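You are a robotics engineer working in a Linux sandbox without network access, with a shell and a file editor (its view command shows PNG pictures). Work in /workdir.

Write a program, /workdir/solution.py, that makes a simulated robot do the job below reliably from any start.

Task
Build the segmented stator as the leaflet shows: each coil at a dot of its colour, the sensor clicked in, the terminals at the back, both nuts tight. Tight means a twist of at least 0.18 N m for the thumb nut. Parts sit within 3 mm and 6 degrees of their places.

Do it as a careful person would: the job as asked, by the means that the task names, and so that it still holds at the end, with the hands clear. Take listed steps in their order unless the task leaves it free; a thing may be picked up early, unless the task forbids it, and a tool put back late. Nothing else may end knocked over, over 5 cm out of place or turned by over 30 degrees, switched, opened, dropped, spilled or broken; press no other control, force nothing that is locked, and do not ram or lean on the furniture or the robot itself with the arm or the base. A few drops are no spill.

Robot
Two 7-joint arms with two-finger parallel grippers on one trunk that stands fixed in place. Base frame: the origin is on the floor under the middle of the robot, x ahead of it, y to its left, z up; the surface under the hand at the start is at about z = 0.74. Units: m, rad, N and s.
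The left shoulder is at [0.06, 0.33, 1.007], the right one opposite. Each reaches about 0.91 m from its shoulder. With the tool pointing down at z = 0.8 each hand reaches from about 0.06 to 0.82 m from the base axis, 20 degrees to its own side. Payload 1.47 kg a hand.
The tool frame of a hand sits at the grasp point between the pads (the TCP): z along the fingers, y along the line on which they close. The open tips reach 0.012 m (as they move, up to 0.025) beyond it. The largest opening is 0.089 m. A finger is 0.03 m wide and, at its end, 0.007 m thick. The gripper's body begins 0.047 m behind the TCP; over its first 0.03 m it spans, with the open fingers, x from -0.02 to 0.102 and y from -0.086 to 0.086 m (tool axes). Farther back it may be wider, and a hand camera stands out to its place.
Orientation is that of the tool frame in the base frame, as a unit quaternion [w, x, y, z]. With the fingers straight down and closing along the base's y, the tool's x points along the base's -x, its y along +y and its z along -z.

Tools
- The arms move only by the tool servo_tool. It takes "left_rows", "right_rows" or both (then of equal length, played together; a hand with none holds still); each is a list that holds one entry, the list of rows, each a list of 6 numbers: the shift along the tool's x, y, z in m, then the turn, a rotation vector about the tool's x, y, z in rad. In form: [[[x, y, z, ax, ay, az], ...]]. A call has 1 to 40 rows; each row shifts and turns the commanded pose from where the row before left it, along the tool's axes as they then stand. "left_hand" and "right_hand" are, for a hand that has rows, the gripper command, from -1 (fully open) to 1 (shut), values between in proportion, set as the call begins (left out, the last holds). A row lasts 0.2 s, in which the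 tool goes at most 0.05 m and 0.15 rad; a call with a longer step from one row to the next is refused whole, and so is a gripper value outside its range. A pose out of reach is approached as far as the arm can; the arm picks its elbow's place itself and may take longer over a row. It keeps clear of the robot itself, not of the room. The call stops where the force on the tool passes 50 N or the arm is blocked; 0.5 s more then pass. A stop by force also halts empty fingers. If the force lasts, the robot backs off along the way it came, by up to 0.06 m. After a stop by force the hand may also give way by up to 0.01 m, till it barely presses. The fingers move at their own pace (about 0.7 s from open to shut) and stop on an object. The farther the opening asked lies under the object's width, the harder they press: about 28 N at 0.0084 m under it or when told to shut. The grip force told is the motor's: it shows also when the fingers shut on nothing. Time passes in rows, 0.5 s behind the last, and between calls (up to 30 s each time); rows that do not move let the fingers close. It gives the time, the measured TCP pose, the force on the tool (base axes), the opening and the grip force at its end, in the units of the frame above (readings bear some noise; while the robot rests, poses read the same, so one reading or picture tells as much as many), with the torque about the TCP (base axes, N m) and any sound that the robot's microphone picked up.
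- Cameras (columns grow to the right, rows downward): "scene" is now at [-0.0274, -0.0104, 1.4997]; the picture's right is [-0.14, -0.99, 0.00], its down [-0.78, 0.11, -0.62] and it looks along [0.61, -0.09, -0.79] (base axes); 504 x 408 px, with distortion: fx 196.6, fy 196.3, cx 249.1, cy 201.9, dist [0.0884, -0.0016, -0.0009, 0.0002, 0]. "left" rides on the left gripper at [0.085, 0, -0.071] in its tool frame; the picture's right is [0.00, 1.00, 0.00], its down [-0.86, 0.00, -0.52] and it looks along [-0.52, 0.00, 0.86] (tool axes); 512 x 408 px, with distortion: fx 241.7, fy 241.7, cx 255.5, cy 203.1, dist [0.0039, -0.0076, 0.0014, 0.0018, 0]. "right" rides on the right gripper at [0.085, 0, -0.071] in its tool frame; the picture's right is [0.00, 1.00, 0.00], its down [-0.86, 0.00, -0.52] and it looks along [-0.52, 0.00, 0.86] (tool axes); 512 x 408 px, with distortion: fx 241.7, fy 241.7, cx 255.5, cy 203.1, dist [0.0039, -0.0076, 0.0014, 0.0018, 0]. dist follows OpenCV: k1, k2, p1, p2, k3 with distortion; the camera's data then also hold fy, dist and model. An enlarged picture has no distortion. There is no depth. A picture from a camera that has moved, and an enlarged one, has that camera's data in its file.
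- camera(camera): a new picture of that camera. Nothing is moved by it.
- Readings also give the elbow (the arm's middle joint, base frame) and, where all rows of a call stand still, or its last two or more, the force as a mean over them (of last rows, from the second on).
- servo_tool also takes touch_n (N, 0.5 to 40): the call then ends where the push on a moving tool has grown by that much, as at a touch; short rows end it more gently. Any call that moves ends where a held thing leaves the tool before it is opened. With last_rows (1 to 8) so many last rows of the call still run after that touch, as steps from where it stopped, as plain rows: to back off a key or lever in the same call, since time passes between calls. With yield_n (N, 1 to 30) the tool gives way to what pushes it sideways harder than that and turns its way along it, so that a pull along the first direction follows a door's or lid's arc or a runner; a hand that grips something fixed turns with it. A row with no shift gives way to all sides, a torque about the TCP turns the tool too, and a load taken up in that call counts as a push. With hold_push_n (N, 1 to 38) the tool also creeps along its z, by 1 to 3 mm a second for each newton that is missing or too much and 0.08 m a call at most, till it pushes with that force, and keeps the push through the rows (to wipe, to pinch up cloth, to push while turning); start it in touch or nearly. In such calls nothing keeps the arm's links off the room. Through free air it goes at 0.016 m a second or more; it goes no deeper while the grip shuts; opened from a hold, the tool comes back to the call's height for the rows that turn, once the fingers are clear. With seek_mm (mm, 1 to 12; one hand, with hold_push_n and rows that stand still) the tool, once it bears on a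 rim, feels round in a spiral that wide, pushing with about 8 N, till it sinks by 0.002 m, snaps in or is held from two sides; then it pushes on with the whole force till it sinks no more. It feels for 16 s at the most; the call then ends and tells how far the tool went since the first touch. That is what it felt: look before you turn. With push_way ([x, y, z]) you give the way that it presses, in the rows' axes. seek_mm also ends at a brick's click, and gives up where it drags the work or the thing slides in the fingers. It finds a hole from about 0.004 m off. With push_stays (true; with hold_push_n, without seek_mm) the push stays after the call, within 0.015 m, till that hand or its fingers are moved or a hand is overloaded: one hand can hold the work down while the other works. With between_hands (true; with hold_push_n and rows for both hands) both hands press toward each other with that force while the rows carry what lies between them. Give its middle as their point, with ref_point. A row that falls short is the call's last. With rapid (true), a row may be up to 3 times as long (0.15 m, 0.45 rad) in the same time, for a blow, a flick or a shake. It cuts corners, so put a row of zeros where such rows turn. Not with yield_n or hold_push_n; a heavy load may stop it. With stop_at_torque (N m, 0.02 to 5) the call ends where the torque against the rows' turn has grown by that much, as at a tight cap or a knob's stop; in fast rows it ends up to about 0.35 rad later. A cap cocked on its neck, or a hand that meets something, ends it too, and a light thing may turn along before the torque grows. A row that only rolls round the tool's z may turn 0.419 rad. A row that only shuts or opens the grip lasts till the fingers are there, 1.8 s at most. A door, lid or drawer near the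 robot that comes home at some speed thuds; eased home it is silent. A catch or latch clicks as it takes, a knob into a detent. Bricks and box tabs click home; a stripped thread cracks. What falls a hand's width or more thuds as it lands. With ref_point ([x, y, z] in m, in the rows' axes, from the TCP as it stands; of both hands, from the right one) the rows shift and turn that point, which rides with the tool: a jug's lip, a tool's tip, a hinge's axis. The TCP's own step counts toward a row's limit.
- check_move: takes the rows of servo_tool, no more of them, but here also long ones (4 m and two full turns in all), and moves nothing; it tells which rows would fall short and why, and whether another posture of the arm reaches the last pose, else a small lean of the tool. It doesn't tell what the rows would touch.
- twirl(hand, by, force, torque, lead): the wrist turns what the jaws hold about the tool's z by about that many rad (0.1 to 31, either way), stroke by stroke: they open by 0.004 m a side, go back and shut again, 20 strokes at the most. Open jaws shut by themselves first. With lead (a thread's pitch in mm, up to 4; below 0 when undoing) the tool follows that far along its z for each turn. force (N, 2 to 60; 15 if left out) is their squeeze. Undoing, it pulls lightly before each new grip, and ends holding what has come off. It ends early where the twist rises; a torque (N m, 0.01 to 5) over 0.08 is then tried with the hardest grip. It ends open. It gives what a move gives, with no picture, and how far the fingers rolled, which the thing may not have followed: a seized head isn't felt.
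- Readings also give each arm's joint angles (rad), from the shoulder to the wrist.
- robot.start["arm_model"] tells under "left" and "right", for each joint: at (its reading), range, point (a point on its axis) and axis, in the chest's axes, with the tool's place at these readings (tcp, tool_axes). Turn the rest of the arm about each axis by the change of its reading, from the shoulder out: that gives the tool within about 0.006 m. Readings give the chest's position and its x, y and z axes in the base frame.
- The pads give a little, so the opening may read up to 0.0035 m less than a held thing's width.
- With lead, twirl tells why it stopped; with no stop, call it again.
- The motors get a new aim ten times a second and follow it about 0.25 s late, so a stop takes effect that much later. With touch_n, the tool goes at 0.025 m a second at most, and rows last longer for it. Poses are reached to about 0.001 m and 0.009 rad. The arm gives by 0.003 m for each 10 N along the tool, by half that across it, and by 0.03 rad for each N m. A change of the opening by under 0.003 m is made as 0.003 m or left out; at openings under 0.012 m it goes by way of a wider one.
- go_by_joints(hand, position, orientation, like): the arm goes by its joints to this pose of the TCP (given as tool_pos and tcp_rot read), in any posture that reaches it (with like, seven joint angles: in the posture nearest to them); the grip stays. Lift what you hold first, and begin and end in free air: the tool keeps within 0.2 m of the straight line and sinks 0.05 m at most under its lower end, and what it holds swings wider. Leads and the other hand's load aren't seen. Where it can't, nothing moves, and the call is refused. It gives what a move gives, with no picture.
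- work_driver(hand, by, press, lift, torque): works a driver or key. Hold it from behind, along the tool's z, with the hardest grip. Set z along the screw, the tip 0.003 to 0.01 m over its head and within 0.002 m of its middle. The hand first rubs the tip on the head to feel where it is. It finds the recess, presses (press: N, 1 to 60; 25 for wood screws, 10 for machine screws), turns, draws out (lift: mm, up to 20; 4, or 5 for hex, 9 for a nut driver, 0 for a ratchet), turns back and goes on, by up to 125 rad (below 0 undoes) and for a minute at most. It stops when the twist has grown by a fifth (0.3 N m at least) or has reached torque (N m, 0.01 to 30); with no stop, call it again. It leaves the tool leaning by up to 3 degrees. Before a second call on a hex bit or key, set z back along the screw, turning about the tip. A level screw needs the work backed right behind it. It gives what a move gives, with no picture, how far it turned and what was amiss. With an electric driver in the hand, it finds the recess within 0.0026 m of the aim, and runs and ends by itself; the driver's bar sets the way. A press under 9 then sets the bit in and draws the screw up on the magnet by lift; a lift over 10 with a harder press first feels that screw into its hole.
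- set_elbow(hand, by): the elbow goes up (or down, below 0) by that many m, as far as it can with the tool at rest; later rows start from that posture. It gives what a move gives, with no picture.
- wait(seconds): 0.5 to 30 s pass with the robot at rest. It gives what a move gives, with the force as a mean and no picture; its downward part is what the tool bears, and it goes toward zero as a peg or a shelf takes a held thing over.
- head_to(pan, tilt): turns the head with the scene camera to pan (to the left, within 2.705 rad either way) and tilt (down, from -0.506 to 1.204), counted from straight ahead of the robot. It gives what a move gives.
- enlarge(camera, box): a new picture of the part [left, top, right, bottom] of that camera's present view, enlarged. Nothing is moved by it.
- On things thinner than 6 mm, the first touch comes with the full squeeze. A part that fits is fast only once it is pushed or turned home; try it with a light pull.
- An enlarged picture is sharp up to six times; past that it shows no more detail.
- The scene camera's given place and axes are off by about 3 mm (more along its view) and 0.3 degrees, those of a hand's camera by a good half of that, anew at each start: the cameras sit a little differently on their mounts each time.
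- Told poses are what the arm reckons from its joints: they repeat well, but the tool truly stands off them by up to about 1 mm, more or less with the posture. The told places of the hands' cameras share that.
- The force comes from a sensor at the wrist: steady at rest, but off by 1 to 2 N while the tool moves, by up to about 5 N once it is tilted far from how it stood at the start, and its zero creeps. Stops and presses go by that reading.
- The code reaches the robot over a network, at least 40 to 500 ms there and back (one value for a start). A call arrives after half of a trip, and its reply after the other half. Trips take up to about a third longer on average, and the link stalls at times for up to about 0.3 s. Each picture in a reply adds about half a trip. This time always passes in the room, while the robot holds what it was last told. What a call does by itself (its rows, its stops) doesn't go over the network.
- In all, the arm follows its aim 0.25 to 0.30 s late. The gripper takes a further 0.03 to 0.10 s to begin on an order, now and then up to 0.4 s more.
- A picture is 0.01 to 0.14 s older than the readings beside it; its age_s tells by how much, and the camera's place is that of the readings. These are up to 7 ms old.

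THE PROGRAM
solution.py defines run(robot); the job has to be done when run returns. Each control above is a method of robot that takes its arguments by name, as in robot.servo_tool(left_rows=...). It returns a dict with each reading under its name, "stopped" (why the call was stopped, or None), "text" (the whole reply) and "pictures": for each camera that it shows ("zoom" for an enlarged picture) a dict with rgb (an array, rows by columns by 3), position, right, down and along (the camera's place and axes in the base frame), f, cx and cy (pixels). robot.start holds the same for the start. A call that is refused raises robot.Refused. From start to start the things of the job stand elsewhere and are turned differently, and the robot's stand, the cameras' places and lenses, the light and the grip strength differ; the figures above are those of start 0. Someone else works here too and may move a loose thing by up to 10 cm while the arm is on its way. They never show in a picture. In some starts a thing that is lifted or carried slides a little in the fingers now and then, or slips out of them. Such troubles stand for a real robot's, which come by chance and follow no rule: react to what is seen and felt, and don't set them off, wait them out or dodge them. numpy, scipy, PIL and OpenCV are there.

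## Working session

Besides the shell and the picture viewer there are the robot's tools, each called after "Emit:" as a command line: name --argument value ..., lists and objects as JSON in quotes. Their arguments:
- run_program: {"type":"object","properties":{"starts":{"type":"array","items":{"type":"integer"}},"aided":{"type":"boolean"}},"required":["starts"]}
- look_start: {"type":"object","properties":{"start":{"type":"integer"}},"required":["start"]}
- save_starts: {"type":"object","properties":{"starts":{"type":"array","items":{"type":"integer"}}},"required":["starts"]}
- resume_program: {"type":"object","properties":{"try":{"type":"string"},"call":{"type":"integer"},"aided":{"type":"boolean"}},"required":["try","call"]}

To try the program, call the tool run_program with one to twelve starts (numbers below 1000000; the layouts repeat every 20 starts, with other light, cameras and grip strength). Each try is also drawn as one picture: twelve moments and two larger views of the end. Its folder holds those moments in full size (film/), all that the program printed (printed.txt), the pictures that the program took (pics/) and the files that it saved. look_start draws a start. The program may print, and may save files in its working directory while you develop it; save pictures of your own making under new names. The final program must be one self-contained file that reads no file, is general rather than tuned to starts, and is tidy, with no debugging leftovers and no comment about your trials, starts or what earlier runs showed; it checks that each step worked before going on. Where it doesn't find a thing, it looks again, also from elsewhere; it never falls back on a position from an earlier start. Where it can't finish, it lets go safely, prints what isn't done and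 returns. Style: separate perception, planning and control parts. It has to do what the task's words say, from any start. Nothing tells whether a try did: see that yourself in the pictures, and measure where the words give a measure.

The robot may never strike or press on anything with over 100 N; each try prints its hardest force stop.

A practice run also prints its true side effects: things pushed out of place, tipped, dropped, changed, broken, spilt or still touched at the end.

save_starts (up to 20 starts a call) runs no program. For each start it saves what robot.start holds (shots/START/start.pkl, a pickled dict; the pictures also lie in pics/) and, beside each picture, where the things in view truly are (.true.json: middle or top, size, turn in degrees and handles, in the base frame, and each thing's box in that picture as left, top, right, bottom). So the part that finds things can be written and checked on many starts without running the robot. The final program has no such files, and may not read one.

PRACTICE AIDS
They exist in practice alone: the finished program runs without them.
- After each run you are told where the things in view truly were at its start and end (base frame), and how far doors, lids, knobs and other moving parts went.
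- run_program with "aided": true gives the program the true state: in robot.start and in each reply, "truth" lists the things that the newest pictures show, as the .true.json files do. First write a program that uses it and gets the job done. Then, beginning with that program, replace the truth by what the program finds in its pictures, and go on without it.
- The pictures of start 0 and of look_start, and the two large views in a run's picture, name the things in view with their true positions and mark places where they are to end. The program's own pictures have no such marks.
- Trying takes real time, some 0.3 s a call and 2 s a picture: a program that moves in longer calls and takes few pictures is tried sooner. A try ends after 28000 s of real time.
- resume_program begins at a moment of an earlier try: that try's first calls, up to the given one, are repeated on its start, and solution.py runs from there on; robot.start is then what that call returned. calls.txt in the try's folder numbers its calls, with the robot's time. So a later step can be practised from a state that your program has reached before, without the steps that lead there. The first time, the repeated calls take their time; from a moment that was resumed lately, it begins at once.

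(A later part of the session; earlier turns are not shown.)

```bash
cd /workdir && ls && wc -l src/*.py && cat build.sh && cat src/a_head.py src/b_shapes.py
```

```text
base0.py
build.sh
cal1.py
data
dev.py
devtail.py
dimfit.py
ed.py
explore2.py
explore3.py
explore4.py
kin_test.py
meas.py
mont.py
my
off.py
pics
reach0.py
runs
shots
sm.py
solution.py
src
src_021
src_old
start0
t1.py
t2.py
t3.py
t4.py
t5.py
t6.py
t7.py
t8.py
vv.py
x1.py
x2.py
x_drop.py
   111 src/a_head.py
   344 src/b_shapes.py
   234 src/c_view.py
   445 src/d_find.py
    83 src/e_kin.py
   263 src/f_plan.py
   142 src/g_ctrl.py
   549 src/h_job.py
  2171 total
#!/bin/bash
# ./build.sh [extra.py]  -> dev build ; ./build.sh final -> clean build
cd /workdir
if [ "$1" = final ]; then cat src/*.py | grep -vE '^\s*(for .*: )?log\(' > solution.py; else cat src/*.py devtail.py $1 > solution.py; fi
python -c "
import time;t=time.time();exec(open('/workdir/solution.py').read());print('ok',round(time.time()-t,1),'s',len(open('/workdir/solution.py').readlines()),'lines')"
"""Builds the segmented stator of the leaflet with two arms.

The file has five parts: shapes of the things, perception, planning, control
and the steps of the job. Lengths are in m, angles in rad, forces in N. A pose
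is a 4 x 4 matrix in the base frame, and `a_in_b` is the pose of a in b's frame.
"""
import itertools
from dataclasses import dataclass, field, replace
from functools import cached_property, lru_cache, partial

import cv2
import numpy as np
from scipy import ndimage
from scipy.optimize import least_squares
from scipy.spatial import ConvexHull, KDTree
from scipy.spatial.transform import Rotation

MM = 0.001
DEG = np.pi / 180
X, Y, UP = np.eye(3)
norm = np.linalg.norm
inv = np.linalg.inv


class Trouble(Exception):
    """A step did not work; the text says what was seen or felt."""


def pose(place=(0, 0, 0), turn=(0, 0, 0)):
    """Pose from a place and a rotation vector or matrix."""
    matrix = np.eye(4)
    turn = np.asarray(turn, float)
    matrix[:3, :3] = turn if turn.ndim == 2 else cv2.Rodrigues(turn)[0]
    matrix[:3, 3] = place
    return matrix


def shift(x=0.0, y=0.0, z=0.0):
    return pose((x, y, z))


def spin(x=0.0, y=0.0, z=0.0):
    return pose(turn=(x, y, z))


def level(place, yaw=0.0):
    return pose(place, (0, 0, yaw))


def raised(frame, height):
    return shift(z=height) @ frame


def carry(frame, points):
    return np.asarray(points, float) @ frame[:3, :3].T + frame[:3, 3]


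def turn_of(frame):
    return Rotation.from_matrix(frame[:3, :3]).as_rotvec()


def yaw_of(frame):
    return np.arctan2(frame[1, 0] - frame[0, 1], frame[0, 0] + frame[1, 1])


def tilt_of(frame):
    return np.arccos(np.clip(frame[2, 2], -1, 1))


def unit(vector):
    return vector / np.maximum(norm(vector, axis=-1, keepdims=True), 1e-12)


def wrap(angle):
    return (angle + np.pi) % (2 * np.pi) - np.pi


def apart(a, b):
    """Level distance between two poses."""
    return norm(a[:2, 3] - b[:2, 3])


def heading(angle):
    return np.array([np.cos(angle), np.sin(angle), 0.0])


def all_round(step):
    return np.arange(0, 2 * np.pi - 1e-6, step)


def pointing(way):
    """A turn that brings z to a way."""
    return spin(z=np.arctan2(way[1], way[0])) @ spin(y=np.arctan2(norm(way[:2]), way[2]))


def tilts(step, widest):
    """Turns that bring z to all ways up to an angle from straight up, about a step apart."""
    return [spin(z=yaw) @ spin(y=tilt) for tilt in np.arange(0, widest + 1e-6, step)
            for yaw in all_round(2 * np.pi / max(1, round(2 * np.pi * np.sin(tilt) / step)))]


def circle(radius, z=0.0, count=48, centre=(0, 0), start=0.0, end=2 * np.pi):
    angles = start + (end - start) * (np.arange(count) + 0.5) / count
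    return np.c_[centre[0] + radius * np.cos(angles), centre[1] + radius * np.sin(angles), np.full(count, z)]


def lattice(*axes):
    return np.stack(np.meshgrid(*axes, indexing="ij"), -1).reshape(-1, len(axes)).astype(float)


DOWN = spin(y=np.pi)


# =============================================================================
# Shapes of the things and of the hand
# =============================================================================

class Shape:
    """Convex solids, points on their surfaces, and the edges and the skin that a picture can show.

    An edge point is a row of 12 numbers: its place, the edge's way and the
    normals of the two faces that meet there. `roughness` is how far a true
    edge may lie from it. A point of the skin is a place and a normal.
    """

    def __init__(self, roughness=0.35 * MM):
        self.roughness = roughness
        self.solids = []
        self.points = np.zeros((0, 3))
        self.edges = np.zeros((0, 12))
        self.skin = np.zeros((0, 6))

    def add_points(self, points):
        points = np.vstack([self.points, points])
        self.points = points[np.unique(np.round(points / (1.5 * MM)), axis=0, return_index=True)[1]]
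        return self

    def solid(self, corners, spacing=None, joint=np.zeros(3)):
        """Adds a convex solid; with a spacing, it is looked for. Its face toward `joint` sits flush on another solid."""
        hull = ConvexHull(corners)
        self.solids.append(planes_of(corners))
        points, rows = [corners[hull.vertices]], [self.edges]
        for face, neighbours in enumerate(hull.neighbors):
            for other in neighbours[neighbours > face]:
                first, second = sorted(hull.equations[[face, other], :3], key=lambda normal: normal @ joint)
                a, b = corners[np.intersect1d(hull.simplices[face], hull.simplices[other])]
                points.append(np.linspace(a, b, int(norm(b - a) / (3 * MM)) + 2))
                if spacing and first @ second < 0.9999:
                    second = unit(0.1 * joint - first) if second @ joint > 0.99 else second
                    count = int(round(norm(b - a) / spacing + 0.2))
                    for along in (np.arange(count) + 0.5) / max(count, 1):
                        rows.append(np.r_[a + along * (b - a), unit(b - a), first, second][None])
        self.edges = np.vstack(rows)
        if spacing:
            self.skin = np.vstack([self.skin, skin_of(hull)])
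        return self.add_points(np.vstack(points))

    def wall(self, line, low, high, inward=False):
        """Adds the edges of an upright wall along a line that runs to the left round the thing."""
        ways = unit(np.gradient(line, axis=0, edge_order=2))
        sides = np.cross(ways, UP) * (-1 if inward else 1)
        for z, face in ((high, UP), (low, -UP)):
            if z is not None:
                places = np.c_[line[:, :2], np.full(len(line), z)]
                self.edges = np.vstack([self.edges, np.c_[places, ways, np.tile(face, (len(line), 1)), sides]])
                self.add_points(places)
        return self

    @cached_property
    def hull(self):
        return planes_of(self.points)

    def lowest(self, frame):
        return carry(frame, self.points)[:, 2].min()


def planes_of(corners):
    return np.unique(ConvexHull(corners).equations.round(6), axis=0)


def skin_of(hull):
    """Places and normals on a hull, evenly scattered."""
    triangles, random = hull.points[hull.simplices], np.random.default_rng(0)
    areas = np.cumsum(norm(np.cross(triangles[:, 1] - triangles[:, 0], triangles[:, 2] - triangles[:, 0]), axis=1)) / 2
    faces = np.searchsorted(areas, np.arange(0, areas[-1], 2 * MM ** 2))
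    return np.c_[np.einsum("ni,nij->nj", random.dirichlet((1, 1, 1), len(faces)), triangles[faces]), hull.equations[faces, :3]]


def prism(outline, *heights):
    return np.array([(x, y, z) for z in heights for x, y in outline], float)


def lathe(*profile, centre=(0, 0), count=32):
    return np.vstack([circle(radius, z, count, centre) for radius, z in profile])


def mirrored(*half):
    return list(half) + [(x, -y) for x, y in half if y]


# The housing's frame is in the middle of its rim, x toward the back.
ROUGH_TABLE_Z = 0.74
RIM_HEIGHT = 48 * MM
DOT_RADIUS, DOT_SIZE = 56.7 * MM, 3 * MM
SLOT_ANGLES = (15 + 30 * np.arange(12)) * DEG
PLATE_TOP, SLOT_FLOOR, MANDREL_TOP = -40 * MM, -36 * MM, -12 * MM
STUD_RADIUS, STUD_TOP = 66 * MM, 52 * MM
SOCKET = np.array([-69.3, 0.0, 0.0]) * MM

# A coil's frame is in its middle, x toward its wide back.
COIL_HALF, COIL_LENGTH, COIL_RADIUS = 26 * MM, 24 * MM, 39.5 * MM

# A ring's frame is in the middle of its top, with the ears on y.
RING_OUTER, RING_INNER = 55.8 * MM, 38.05 * MM
RING_THICKNESS = {"black": 5 * MM, "red": 5 * MM, "yellow": 5 * MM, "blue": 5 * MM, "grey": 6 * MM}
RING_TOPS = dict(zip(RING_THICKNESS, SLOT_FLOOR + 2 * COIL_HALF + np.cumsum(list(RING_THICKNESS.values()))))
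TERMINALS = {"red": 30 * DEG, "yellow": 0.0, "blue": -30 * DEG}

# The frames of the nut and the sensor are in the middle of what is gripped, z up.
NUT_RADIUS, NUT_HALF, NUT_FOOT = 12.8 * MM, 5 * MM, 11 * MM
THREAD_PITCH, THREAD_START = 1 * MM, STUD_TOP + NUT_FOOT - 4.2 * MM
SENSOR_RADIUS, SENSOR_HALF, SENSOR_TIP = 6.9 * MM, 10.75 * MM, 28 * MM
PIN_CORNERS = lathe((1.9 * MM, -SENSOR_TIP), (1.9 * MM, -SENSOR_HALF), count=12)
POST_RADIUS, POST_HEIGHT = 7 * MM, 24 * MM


def housing_shape():
    """The housing on its plate, and the leaflet's stand behind it."""
    shape = Shape()
    shape.add_points(lattice(np.arange(-80, 81, 4), np.arange(-80, 81, 4), [-40]) * MM)
    shape.add_points(lattice([190], np.arange(-160, 161, 6), np.arange(-48, 200, 6)) * MM)
    shape.add_points(lathe(*[(r * MM, 0) for r in (52, 56, 60)], *[(61 * MM, -z * MM) for z in range(4, 40, 4)], count=120))
    shape.add_points(lathe(*[(r * MM, MANDREL_TOP) for r in range(3, 28, 4)], count=48))
    for angle in all_round(30 * DEG):
        ends = [radius * heading(angle + side * 15 * DEG)[:2] for radius in (54 * MM, 61 * MM) for side in (-1, 1)]
        shape.solid(prism(ends, PLATE_TOP, 0))
    shape.solid(lathe((8.7 * MM, PLATE_TOP), (8.7 * MM, 0), centre=SOCKET, count=16))
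    for centre in ((0, STUD_RADIUS), (0, -STUD_RADIUS)):
        shape.solid(lathe((8 * MM, PLATE_TOP), (8 * MM, 0), centre=centre, count=16))
        shape.solid(lathe((3.2 * MM, 0), (3.2 * MM, STUD_TOP), centre=centre, count=12))
    for centre in lattice([-70 * MM, 70 * MM], [-70 * MM, 70 * MM]):
        shape.add_points(circle(4 * MM, PLATE_TOP + 5 * MM, 8, centre))
    return shape


def coil_shape():
    """Painted caps, flanges and a label round the bare shoe, yoke and winding."""
    shoe = mirrored((-12.0, 6.4), (-9.85, 6.85))
    shoe_end = mirrored((-11.2, 5.9), (-9.85, 6.1))
    yoke = mirrored((4.95, 11.7), (10.3, 13.1), (11.6, 6.5), (12.0, 0))
    yoke_end = mirrored((5.25, 10.9), (9.8, 12.3), (10.8, 6.3), (11.2, 0))
    shape = Shape()
    for wide, narrow in ((shoe, shoe_end), (yoke, yoke_end)):
        shape.solid(np.vstack([prism(wide, 17.3, 25.2), prism(narrow, 26)]) * MM, 1.2 * MM, -UP)
        shape.solid(np.vstack([prism(wide, -19, -25.2), prism(narrow, -26)]) * MM, 1.2 * MM, UP)
        shape.solid(prism(wide, -19, 17.3) * MM)
    for flange in (mirrored((-9.85, 6.9), (-9.0, 7.2)), mirrored((4.05, 10.45), (4.95, 10.75))):
        shape.solid(prism(flange, -25.6, 25.6) * MM, 2 * MM)
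    shape.solid(prism(mirrored((-6.5, 5.45), (1.5, 7.55)), 24.7, 25.2) * MM, 1.2 * MM)
    winding, winding_end = mirrored((-8.3, 6.2), (3.9, 9.2)), mirrored((-8.3, 3.5), (3.9, 5.5))
    return shape.solid(np.vstack([prism(winding, -20, 20), prism(winding_end, -24, 24)]) * MM)


def hoop_shape():
    """A ring without its ears."""
    return Shape().wall(circle(RING_OUTER, 0, 72), -5 * MM, 0).wall(circle(RING_INNER, 0, 60), -5 * MM, 0, inward=True)


def lug_angles(colour):
    """Where a ring has its ears and its terminal."""
    return np.sort([-90 * DEG, 90 * DEG] + ([TERMINALS[colour]] if colour in TERMINALS else []))


def ring_shape(colour):
    wall = (0.2 * MM - RING_THICKNESS[colour], -0.6 * MM)
    shape, lugs = Shape().wall(circle(RING_INNER, 0, 60), *wall, inward=True), lug_angles(colour)
    for start, end in zip(lugs, [*lugs[1:], lugs[0] + 2 * np.pi]):
        shape.wall(circle(RING_OUTER, 0, int((end - start) / 0.06), (0, 0), start + 0.19, end - 0.19), *wall)
    shape.add_points(lathe((43 * MM, 0), (49 * MM, 0), (RING_OUTER, 0), count=90))
    for side in (-1, 1):
        centre = (0, side * STUD_RADIUS)
        shape.wall(circle(9.35 * MM, 0, 26, centre, side * np.pi / 2 - 2.0, side * np.pi / 2 + 2.0), *wall)
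        shape.wall(circle(3.9 * MM, 0, 16, centre), *wall, inward=True)
    if colour in TERMINALS:
        centre = STUD_RADIUS * heading(TERMINALS[colour])
        shape.solid(lathe((7.2 * MM, wall[0]), (7.2 * MM, wall[1]), centre=centre, count=16))
        shape.solid(lathe((5.3 * MM, 0), (5.3 * MM, 13 * MM), centre=centre, count=16))
        shape.solid(lathe((3.5 * MM, 0), (3.5 * MM, 24 * MM), centre=centre, count=8))
    return shape


def nut_shape():
    shape = Shape(0.55 * MM).solid(lathe((NUT_RADIUS, -NUT_HALF), (NUT_RADIUS, NUT_HALF), count=96), 0.9 * MM)
    shape.solid(lathe((6.5 * MM, -NUT_FOOT), (6.5 * MM, -NUT_HALF), count=24), 1.5 * MM)
    return shape.wall(circle(3.3 * MM, 0, 32), None, NUT_HALF, inward=True)


def sensor_shape():
    radius, half = SENSOR_RADIUS, SENSOR_HALF
    body = lathe((radius - MM, -half), (radius, MM - half), (radius, half - MM), (radius - MM, half))
    return Shape().solid(body, 1.2 * MM).solid(PIN_CORNERS)


def finger_reach(width):
    """How far the finger tips stand beyond the TCP at an opening."""
    return np.sqrt((55 * MM) ** 2 - (width / 2 - 9 * MM) ** 2) - 29.85 * MM


@dataclass
class HandShape:
    """The hand in the tool frame; its last solid is the camera."""
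    corners: np.ndarray
    solids: list


@lru_cache(maxsize=None)
def hand_shape(width):
    half, tip = width / 2 / MM, finger_reach(width) / MM
    finger = [lattice((-15, 15), (half, half + 7), (tip - 43, tip)),
              lattice((-8, 8), (half + 7, half + 13.5), (tip - 50, tip - 6)),
              lattice((-15, 15), (half + 3, half + 19), (tip - 72, tip - 39)),
              np.vstack([lattice((-10, 10), (half + 7, half + 19), (tip - 42,)),
                         lattice((-10, 10), (half + 7, min(half + 54, 87)), (tip - 66, tip - 80))])]
    body = [np.vstack([lattice((-24, 24), (-54, 54), (-47,)), lattice((-38, 38), (-56, 56), (-150,))]),
            lattice((-45, 45), (-45, 45), (-260, -150)),
            lattice((64, 104), (-19, 19), (-125, -66))]
    parts = [corners * (1, side, 1) * MM for corners in finger for side in (1, -1)] + [corners * MM for corners in body]
    return HandShape(np.vstack(parts), [planes_of(corners) for corners in parts])


@dataclass(eq=False)
class Grasp:
    """The tool's pose in a thing's frame, the width there and its cost.

    `fitting` tells whether the thing can be fitted in this grasp, and `spare`
    how far short of their place the fingers may stop and still hold it.
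    """
    tool: np.ndarray
    width: float
    cost: float
    fitting: bool
    spare: float


def pinch(tips, way, across, width, cost=0.0, fitting=True, spare=2.8 * MM):
    """Both grasps that bring the middle of the finger tips to a point."""
    way = unit(np.asarray(way, float))
    tool = pose(np.asarray(tips) - way * finger_reach(width), np.c_[np.cross(across, way), across, way])
    return [Grasp(tool @ spin(z=roll), width, cost, fitting, spare) for roll in (0, np.pi)]


def leaning(side, angle):
    """The way of a hand that comes from a thing's top and leans toward a side."""
    return -np.cos(angle) * UP - np.sin(angle) * np.asarray(side, float)


def coil_grasps():
    grasps = []
    for aside in (0, 3, -3, 6, -6):
        grasps += pinch((0, aside * MM, COIL_HALF - 9 * MM), -UP, X, COIL_LENGTH, abs(aside) / 10)
    for side, across, width in ((Y, X, COIL_LENGTH), (-Y, X, COIL_LENGTH), (X, Y, 26.2 * MM), (-X, Y, 26.2 * MM)):
        for lean, height, depth in itertools.product((45, 55, 35, 20, 90, 70, 110, 135, 160), (12, 0, -12), (1, -3, 5)):
            way = leaning(side, lean * DEG)
            cost = 6 + abs(lean - 45) / 20 + abs(depth - 1) / 8 + (height < 0)
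            grasps += pinch(height * MM * UP + depth * MM * way + 4 * MM * X * (across is Y), way, across, width, cost, False)
    return grasps


def cornered(corner, way, side):
    """Where the middle of leaning finger tips is when their corner on a side is at a point."""
    return corner - 15 * MM * unit(side - (side @ way) * way)


def ring_grasps(colour):
    grasps = []
    width = RING_OUTER - np.sqrt(RING_INNER ** 2 - (15 * MM) ** 2)
    for angle in all_round(15 * DEG):
        out, along = heading(angle), heading(angle + np.pi / 2)
        if np.abs(wrap(angle - lug_angles(colour))).min() > 29 * DEG:
            middle = (RING_OUTER - width / 2) * out
            for depth in (5.0, 4.2):
                grasps += pinch(middle - depth * MM * UP, -UP, out, width, 5.0 - depth, spare=(depth - 3.3) * MM)
            for side, lean in itertools.product((along, -along), (25, 50)):
                way = leaning(side, lean * DEG)
                grasps += pinch(cornered(middle + 4 * MM * side - 11 * MM * UP, way, -UP), way, out, width - MM, 6 + lean / 25, False)
    return grasps


def nut_grasps():
    grasps = []
    for angle, depth in itertools.product(all_round(30 * DEG)[:6], (4, 0)):
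        grasps += pinch(-depth * MM * UP, -UP, heading(angle), 2 * NUT_RADIUS, (4 - depth) / 4)
    for angle in all_round(30 * DEG):
        side, across = heading(angle), heading(angle + np.pi / 2)
        for lean in (20, 45, 90, 180):
            way = leaning(side, lean * DEG)
            grasps += pinch(4 * MM * way, way, across, 2 * NUT_RADIUS, 6 + lean / 45, False)
        way = leaning(side, 125 * DEG)
        grasps += pinch(cornered(3.8 * MM * UP, way, UP), way, across, 2 * NUT_RADIUS, 9, False)
    return grasps


def sensor_grasps():
    grasps = []
    for angle in all_round(30 * DEG)[:6]:
        grasps += pinch(-2 * MM * UP, -UP, heading(angle), 2 * SENSOR_RADIUS)
    for lean, along, depth in itertools.product((45, 55, 35, 90, 135), (2, -3, 7, -8, 12), (5.4, 3.5)):
        way = leaning(X, lean * DEG)
        corner = np.array([-depth, 0, along]) * MM
        tips = corner if lean == 90 else cornered(corner, way, -X)
        cost = 1 + abs(lean - 45) / 15 + abs(along - 2) / 5 + (5.4 - depth) / 2
        grasps += pinch(tips, way, Y, 2 * SENSOR_RADIUS, cost, lean < 60 and abs(along - 2) < 6)
    for along in (19, -19):
        grasps += pinch(np.array([-5.4, 0, along]) * MM, -X, Y, 2 * SENSOR_RADIUS, 9, False)
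    return grasps + pinch(np.array([-5.0, 0, -28]) * MM, -X, Y, 4 * MM, 10, False)


@dataclass(eq=False)
class Kind:
    """A sort of part.

    `rests` are the turns in which it can lie, the usual one first, and `heart`
    is the middle of its paint.
    """
    name: str
    paint: str
    shape: Shape
    grasps: list
    rests: list
    count: int = 1
    heart: tuple = (0, 0, 0)
    round: bool = False
    hollow: bool = False

    def resting(self, rest, place, yaw):
        """Its pose on a level surface at a place."""
        return level(np.asarray(place) - self.shape.lowest(rest) * UP, yaw) @ rest


def make_kinds():
    on_side = [spin(y=np.pi / 2), spin(y=-np.pi / 2)]
    on_side += [spin(x=side * np.pi / 2) @ spin(z=side * 15 * DEG) for side in (1, -1)]
    coil, grasps = coil_shape(), coil_grasps()
    coils = {colour: Kind(f"{colour} coil", colour, coil, grasps, [np.eye(4)] + on_side, 4, (MM, 0, 23 * MM))
             for colour in ("red", "yellow", "blue")}
    rings = {colour: Kind(f"{colour} ring", colour, ring_shape(colour), ring_grasps(colour), [np.eye(4)], hollow=True)
             for colour in RING_THICKNESS}
    sensor = Kind("sensor", "green", sensor_shape(), sensor_grasps(), [spin(y=-np.pi / 2), np.eye(4)], round=True)
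    nut = Kind("thumb nut", "brass", nut_shape(), nut_grasps(), [spin(y=-a * DEG) for a in (0, 43, 70, 180)], 2, round=True)
    return coils, rings, sensor, nut


COILS, RINGS, SENSOR, NUT = make_kinds()
HOUSING, HOOP, PIN = housing_shape(), hoop_shape(), Shape().solid(PIN_CORNERS, MM)
POST = Shape().solid(lathe((POST_RADIUS, -POST_HEIGHT), (POST_RADIUS, 0), count=16), 2 * MM)
```

```bash
cd /workdir && cat src/f_plan.py
```

```text
CRUISE = 120 * MM
RELEASE = 5 * MM
RAIL_HEIGHT = 14 * MM


def clearance(tool, width, points):
    """About how far the hand at a pose keeps from some points."""
    local = carry(inv(tool), points)
    hand = hand_shape(round(width, 4))
    local = local[np.all((local > hand.corners.min(axis=0) - 0.01) & (local < hand.corners.max(axis=0) + 0.01), axis=1)]
    if not len(local):
        return 0.01
    return min((local @ planes[:, :3].T + planes[:, 3]).max(axis=1).min() for planes in hand.solids)


def hand_bottom(tool, width):
    return carry(tool, hand_shape(round(width, 4)).corners)[:, 2].min()


def crowding(room):
    return max(0.0, 4 * MM - room) / (1.5 * MM)


def rail_risk(height):
    """The cost of finger tips at a height by a ring: they are safe over the rack's rails, or where the ring hangs below them."""
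    return 0.0 if height > RAIL_HEIGHT - 1.5 * MM else 0.5 + abs(height - 6 * MM) / (2 * MM)


@dataclass
class Seat:
    """The poses that a thing may end in, and three heights over them.

    At `entry` it first meets anything, up to `drop` it may be let go for want
    of room, and up to `proud` it may stop and still count as in.
    """
    frames: list
    entry: float = 0.0
    drop: float = 2 * MM
    proud: float = 3 * MM
    final: bool = True

    def holding(self, thing):
        """The pose that a thing has all but fallen into, or None."""
        for frame in self.frames:
            off = inv(frame) @ thing.frame
            turn = tilt_of(off) if thing.kind.round else norm(turn_of(off))
            if norm(off[:2, 3]) < 3 * MM and abs(off[2, 3]) < self.proud and turn < 6 * DEG:
                return frame
        return None


@dataclass(eq=False)
class Held:
    """A thing in a hand."""
    kind: Kind
    in_tool: np.ndarray
    width: float

    @property
    def sag(self):
        """How much lower it may hang if it has turned in the fingers."""
        return 0.12 * norm(carry(self.in_tool, self.kind.shape.points), axis=1).max()


@dataclass
class Plan:
    """Which arm takes a thing how, and where it brings it."""
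    arm: str
    grasp: Grasp
    opening: float
    seat: Seat
    cost: float


class Planner:
    def __init__(self, bench, kinematics):
        self.bench, self.kinematics = bench, kinematics

    def cruising(self, arm, tool, width, held=None):
        """The pose over a tool's pose in which the hand and its load pass over everything; far out, the hand leans to get there."""
        kinematics = self.kinematics[arm]
        axis = unit(np.cross(tool[:3, 3] - kinematics.shoulder, UP))
        for lean in (0, 5 * DEG, 10 * DEG):
            over = pose(tool[:3, 3], (spin(*lean * axis) @ tool)[:3, :3])
            bottom = hand_bottom(over, width)
            if held:
                bottom = min(bottom, held.kind.shape.lowest(over @ held.in_tool) - held.sag)
            over = raised(over, max(0.0, self.bench.table_z + CRUISE - bottom))
            if not kinematics.stretched(over):
                break
        return over

    def passes_high(self, arm, joints, target, width):
        """Whether the hand stays over everything when the joints go evenly to a pose."""
        kinematics = self.kinematics[arm]
        last = kinematics.solve(target)
        return last is not None and all(hand_bottom(kinematics.chain(between)[0], width) > self.bench.table_z + CRUISE - 5 * MM
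                                        for between in np.linspace(joints, last, 12))

    def picks(self, thing, without=None, fitting=False):
        """The grasps that have room at a thing where it lies, each with its opening and cost."""
        points = self.bench.obstacles(without or thing)
        points = points[norm(points - thing.frame[:3, 3], axis=1) < 0.3]
        for grasp in thing.kind.grasps:
            tool = thing.frame @ grasp.tool
            if fitting > grasp.fitting or tool[2, 2] > -0.5 or hand_bottom(tool, grasp.width) < self.bench.table_z + 0.6 * MM:
                continue
            cost = grasp.cost + 5 * sum(np.exp(-(norm(tool[:3, 3] - place) / (30 * MM)) ** 2) for place in thing.failed)
            if thing.kind.hollow:
                cost += rail_risk(hand_bottom(tool, grasp.width + 10 * MM) - self.bench.table_z)
            for spare, dislike in ((10 * MM, 0), (6 * MM, 1.5)):
                room = min(clearance(raised(tool, 2 * MM), grasp.width + spare, points), clearance(tool, grasp.width, points) + 2 * MM)
                if room > 2 * MM:
                    yield grasp, grasp.width + spare, cost + dislike + crowding(room)
                    break

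    def release_height(self, tool, width, drop, points):
        """How far over a pose the hand has to let go for want of room, and its cost; or None."""
        for height in np.arange(0, drop + 0.1 * MM, 0.5 * MM):
            above = raised(tool, height)
            if hand_bottom(above, width) < self.bench.table_z + 0.6 * MM or clearance(above, width, points) < 0.7 * MM:
                continue
            room = clearance(raised(above, 3 * MM), width + RELEASE, points)
            if room > 1.5 * MM:
                return height, crowding(room) + height / (8 * MM)
        return None

    def placings(self, arm, held, seat, without=None, leeway=0.15):
        """The ways to bring a held thing to a seat: the thing's pose, the height to let go at, and the cost."""
        points = self.bench.obstacles(without)
        points = points[norm(points - seat.frames[0][:3, 3], axis=1) < 0.3]
        for frame in seat.frames:
            tool = frame @ inv(held.in_tool)
            if tool[2, 2] < -0.5 and self.kinematics[arm].reaches(tool, self.cruising(arm, tool, held.width, held), leeway=leeway):
                release = self.release_height(tool, held.width, seat.drop, points)
                if release:
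                    yield frame, *release

    def direct(self, thing, seat, arms, picks):
        """The best plan that brings a thing to a seat in one grasp, or None; the first arm is liked best."""
        best = None
        for grasp, opening, cost in sorted(picks, key=lambda pick: pick[2]):
            tool = thing.frame @ grasp.tool
            held = Held(thing.kind, inv(grasp.tool), grasp.width)
            for order, arm in enumerate(arms if grasp.fitting or not seat.final else []):
                if best and cost + 2 * order >= best.cost - 0.2:
                    continue
                if self.kinematics[arm].reaches(tool, self.cruising(arm, tool, opening)):
                    for _, _, more in self.placings(arm, held, seat, thing):
                        if best is None or cost + 2 * order + more < best.cost:
                            best = Plan(arm, grasp, opening, seat, cost + 2 * order + more)
        return best

    def free_spots(self, kind, without=None):
        """Places with room for a thing and the fingers: bare ones, those near the housing first, then those that its like have left."""
        bench = self.bench
        obstacles = bench.obstacles(without)[:, :2]
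        free = bench.bare.copy()
        cells = np.round((obstacles - bench.cells[0, 0, :2]) / 0.005).astype(int)
        free[tuple(cells[np.all((cells >= 0) & (cells < free.shape), axis=1)].T)] = False
        room = ndimage.distance_transform_edt(free) * 0.005
        size = norm(kind.shape.points, axis=1).max()
        cost = norm(bench.cells - bench.housing[:3, 3] * (1, 1, 0) + 0.1 * X, axis=2) - 3 * np.minimum(room, size + 0.03)
        cost[(room < size + 0.005) | (bench.cells[..., 0] > bench.housing[0, 3] + 0.1)] = np.inf
        spots = []
        while np.isfinite(cost).any() and len(spots) < 5:
            spots.append(bench.cells[np.unravel_index(cost.argmin(), cost.shape)] + bench.table_z * UP)
            cost[norm(bench.cells[..., :2] - spots[-1][:2], axis=2) < 0.07] = np.inf
        left = [np.r_[thing.frame[:2, 3], thing.points[:, 2].min()] for thing in bench.vacated
                if thing.kind.hollow == kind.hollow and thing.kind.round == kind.round]
        gaps = [norm(obstacles - spot[:2], axis=1).min() for spot in left]
        return spots + [left[number] for number in np.argsort(gaps)[::-1][:4] if gaps[number] > size + 2 * MM]

    def spare_seats(self, kind, rests, without=None):
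        """Seats on the bench for a thing, lying in each of some ways in turn; on its side, its top is toward the robot."""
        for rest, spot in itertools.product(rests, self.free_spots(kind, without)):
            frames = [upright_first(kind, kind.resting(rest, spot, yaw)) for yaw in all_round(30 * DEG)]
            yield Seat([frame for frame in frames if frame[0, 2] < 0.1], entry=8 * MM, drop=12 * MM, proud=16 * MM, final=False)

    def place_aside(self, arm, held):
        """A seat on the bench that a held thing can be brought to, or None."""
        seats = self.spare_seats(held.kind, held.kind.rests)
        return next((seat for seat in seats if any(self.placings(arm, held, seat, leeway=0.05))), None)

    def first_plan(self, thing, seats, arms):
        """The plan that brings a thing to the first of some seats that it can be brought to, or None."""
        picks = list(self.picks(thing))
        plans = (self.direct(thing, seat, arms, picks) for seat in seats if seat.frames)
        return next(filter(None, plans), None) if picks else None

    def plan(self, thing, seat, arms):
        """A plan to a seat; or to a place from which the next grasp gets there; or, if it has fallen over, to one with more room."""
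        kind = thing.kind
        between = (replace(spare, frames=[frame for frame in spare.frames if self.goes_on(thing, frame, seat, arms)])
                   for spare in self.spare_seats(kind, kind.rests[:1], thing) if self.first_plan(thing, [spare], arms))
        roomier = self.spare_seats(kind, kind.rests[1:]) if tilt_of(thing.frame) > 20 * DEG else []
        return self.first_plan(thing, itertools.chain([seat], between, roomier), arms)

    def clearing(self, thing, arms):
        """A plan that takes a thing out of the way, or None."""
        return self.first_plan(thing, self.spare_seats(thing.kind, thing.kind.rests), arms)

    def goes_on(self, thing, frame, seat, arms):
        """Whether a thing that is put down at a pose can be taken from there to a seat."""
        moved = Thing(thing.kind, frame, thing.support)
        return self.direct(moved, seat, arms, self.picks(moved, thing, fitting=True)) is not None

    def viewpoints(self, arm, mount, point, distance, pitches):
        """Poses in reach from which a hand's camera looks at a point, the likeliest first."""
        kinematics = self.kinematics[arm]
        azimuth = np.arctan2(*(point - kinematics.shoulder)[1::-1])
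        for pitch, turn in itertools.product(pitches, (1.6, -1.6, 0.7, -0.7, 2.4, -2.4, 3.1)):
            tool = spin(z=azimuth + turn) @ DOWN @ spin(y=pitch)
            tool[:3, 3] = point - carry(tool @ mount, distance * UP)
            tool = raised(tool, max(0.0, self.bench.table_z + CRUISE + 0.015 - hand_bottom(tool, 0.088)))
            behind = self.bench.housing is not None and tool[0, 3] > self.bench.housing[0, 3] + 0.09
            if not behind and kinematics.reaches(tool):
                yield tool

    def downright(self, arm, tips, like, width):
        """Poses in reach with the finger tips pointing down at a point, from those turned most like a pose."""
        kinematics = self.kinematics[arm]
        tools = (level(tips + finger_reach(width) * UP, yaw) @ DOWN for yaw in kinematics.nearest_yaws(like))
        return (tool for tool in tools if kinematics.reaches(tool, self.cruising(arm, tool, width), leeway=0.05))

    def inspection_poses(self, arm, mount, thing, plan):
        """A pose beside a thing and one over it, from which the fingers hide as little as may be."""
        kinematics = self.kinematics[arm]
        tool = thing.frame @ plan.grasp.tool
        if tool[2, 2] > -0.95:
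            tool = next(self.downright(arm, thing.frame[:3, 3], tool, plan.opening), tool)
        over = self.cruising(arm, tool, plan.opening)
        inward = unit((kinematics.shoulder - over[:3, 3]) * (1, 1, 0))
        asides = [shift(*(0.07 * carry(spin(z=turn * DEG), inward) + 0.01 * UP)) @ over for turn in (0, 45, -45, 90, -90, 180)]
        points = thing.frame[:3, 3] + circle(max(0.04, norm(thing.kind.shape.points, axis=1).max()))

        def hidden(aside):
            local = carry(inv(aside), points)
            seen = carry(inv(mount), local)
            outside = np.any(np.abs(seen[:, :2]) > seen[:, 2:] * (1.0, 0.8), axis=1)
            return round(5 * np.mean(outside | hidden_by(hand_shape(round(plan.opening, 4)).solids[:-2], mount[:3, 3], local)))

        return sorted(filter(kinematics.reaches, asides), key=hidden)[:1] + [over]

    def views_round(self, arm, mount, point, distance, count):
        """Poses from which a hand's camera looks at a point from sides as far apart as its reach allows."""
        poses = list(self.viewpoints(arm, mount, point, distance, (0.0, 0.3)))
        return self.spread(arm, poses, count, lambda a, b: apart(a @ mount, b @ mount))

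    def calibration_poses(self, arm, mount, count):
        """Views of the housing that differ as much as the arm's reach allows."""
        poses = [tool for distance, pitches in ((0.19, (0.0, 0.3)), (0.27, (0.5, 0.0, -0.25)))
                 for tool in self.viewpoints(arm, mount, self.bench.housing[:3, 3], distance, pitches)]
        return self.spread(arm, poses, count, lambda a, b: norm(turn_of(inv(a) @ b)) + 6 * abs(a[2, 3] - b[2, 3]))

    def spread(self, arm, poses, count, difference):
        """Some of the poses that differ much from one another, in the order in which the wrist rolls through them."""
        chosen = poses[:1]
        while 0 < len(chosen) < min(count, len(poses)):
            chosen.append(max(poses, key=lambda tool: min(difference(tool, each) for each in chosen)))
        return sorted(chosen, key=lambda tool: self.kinematics[arm].solve(tool)[6])
```

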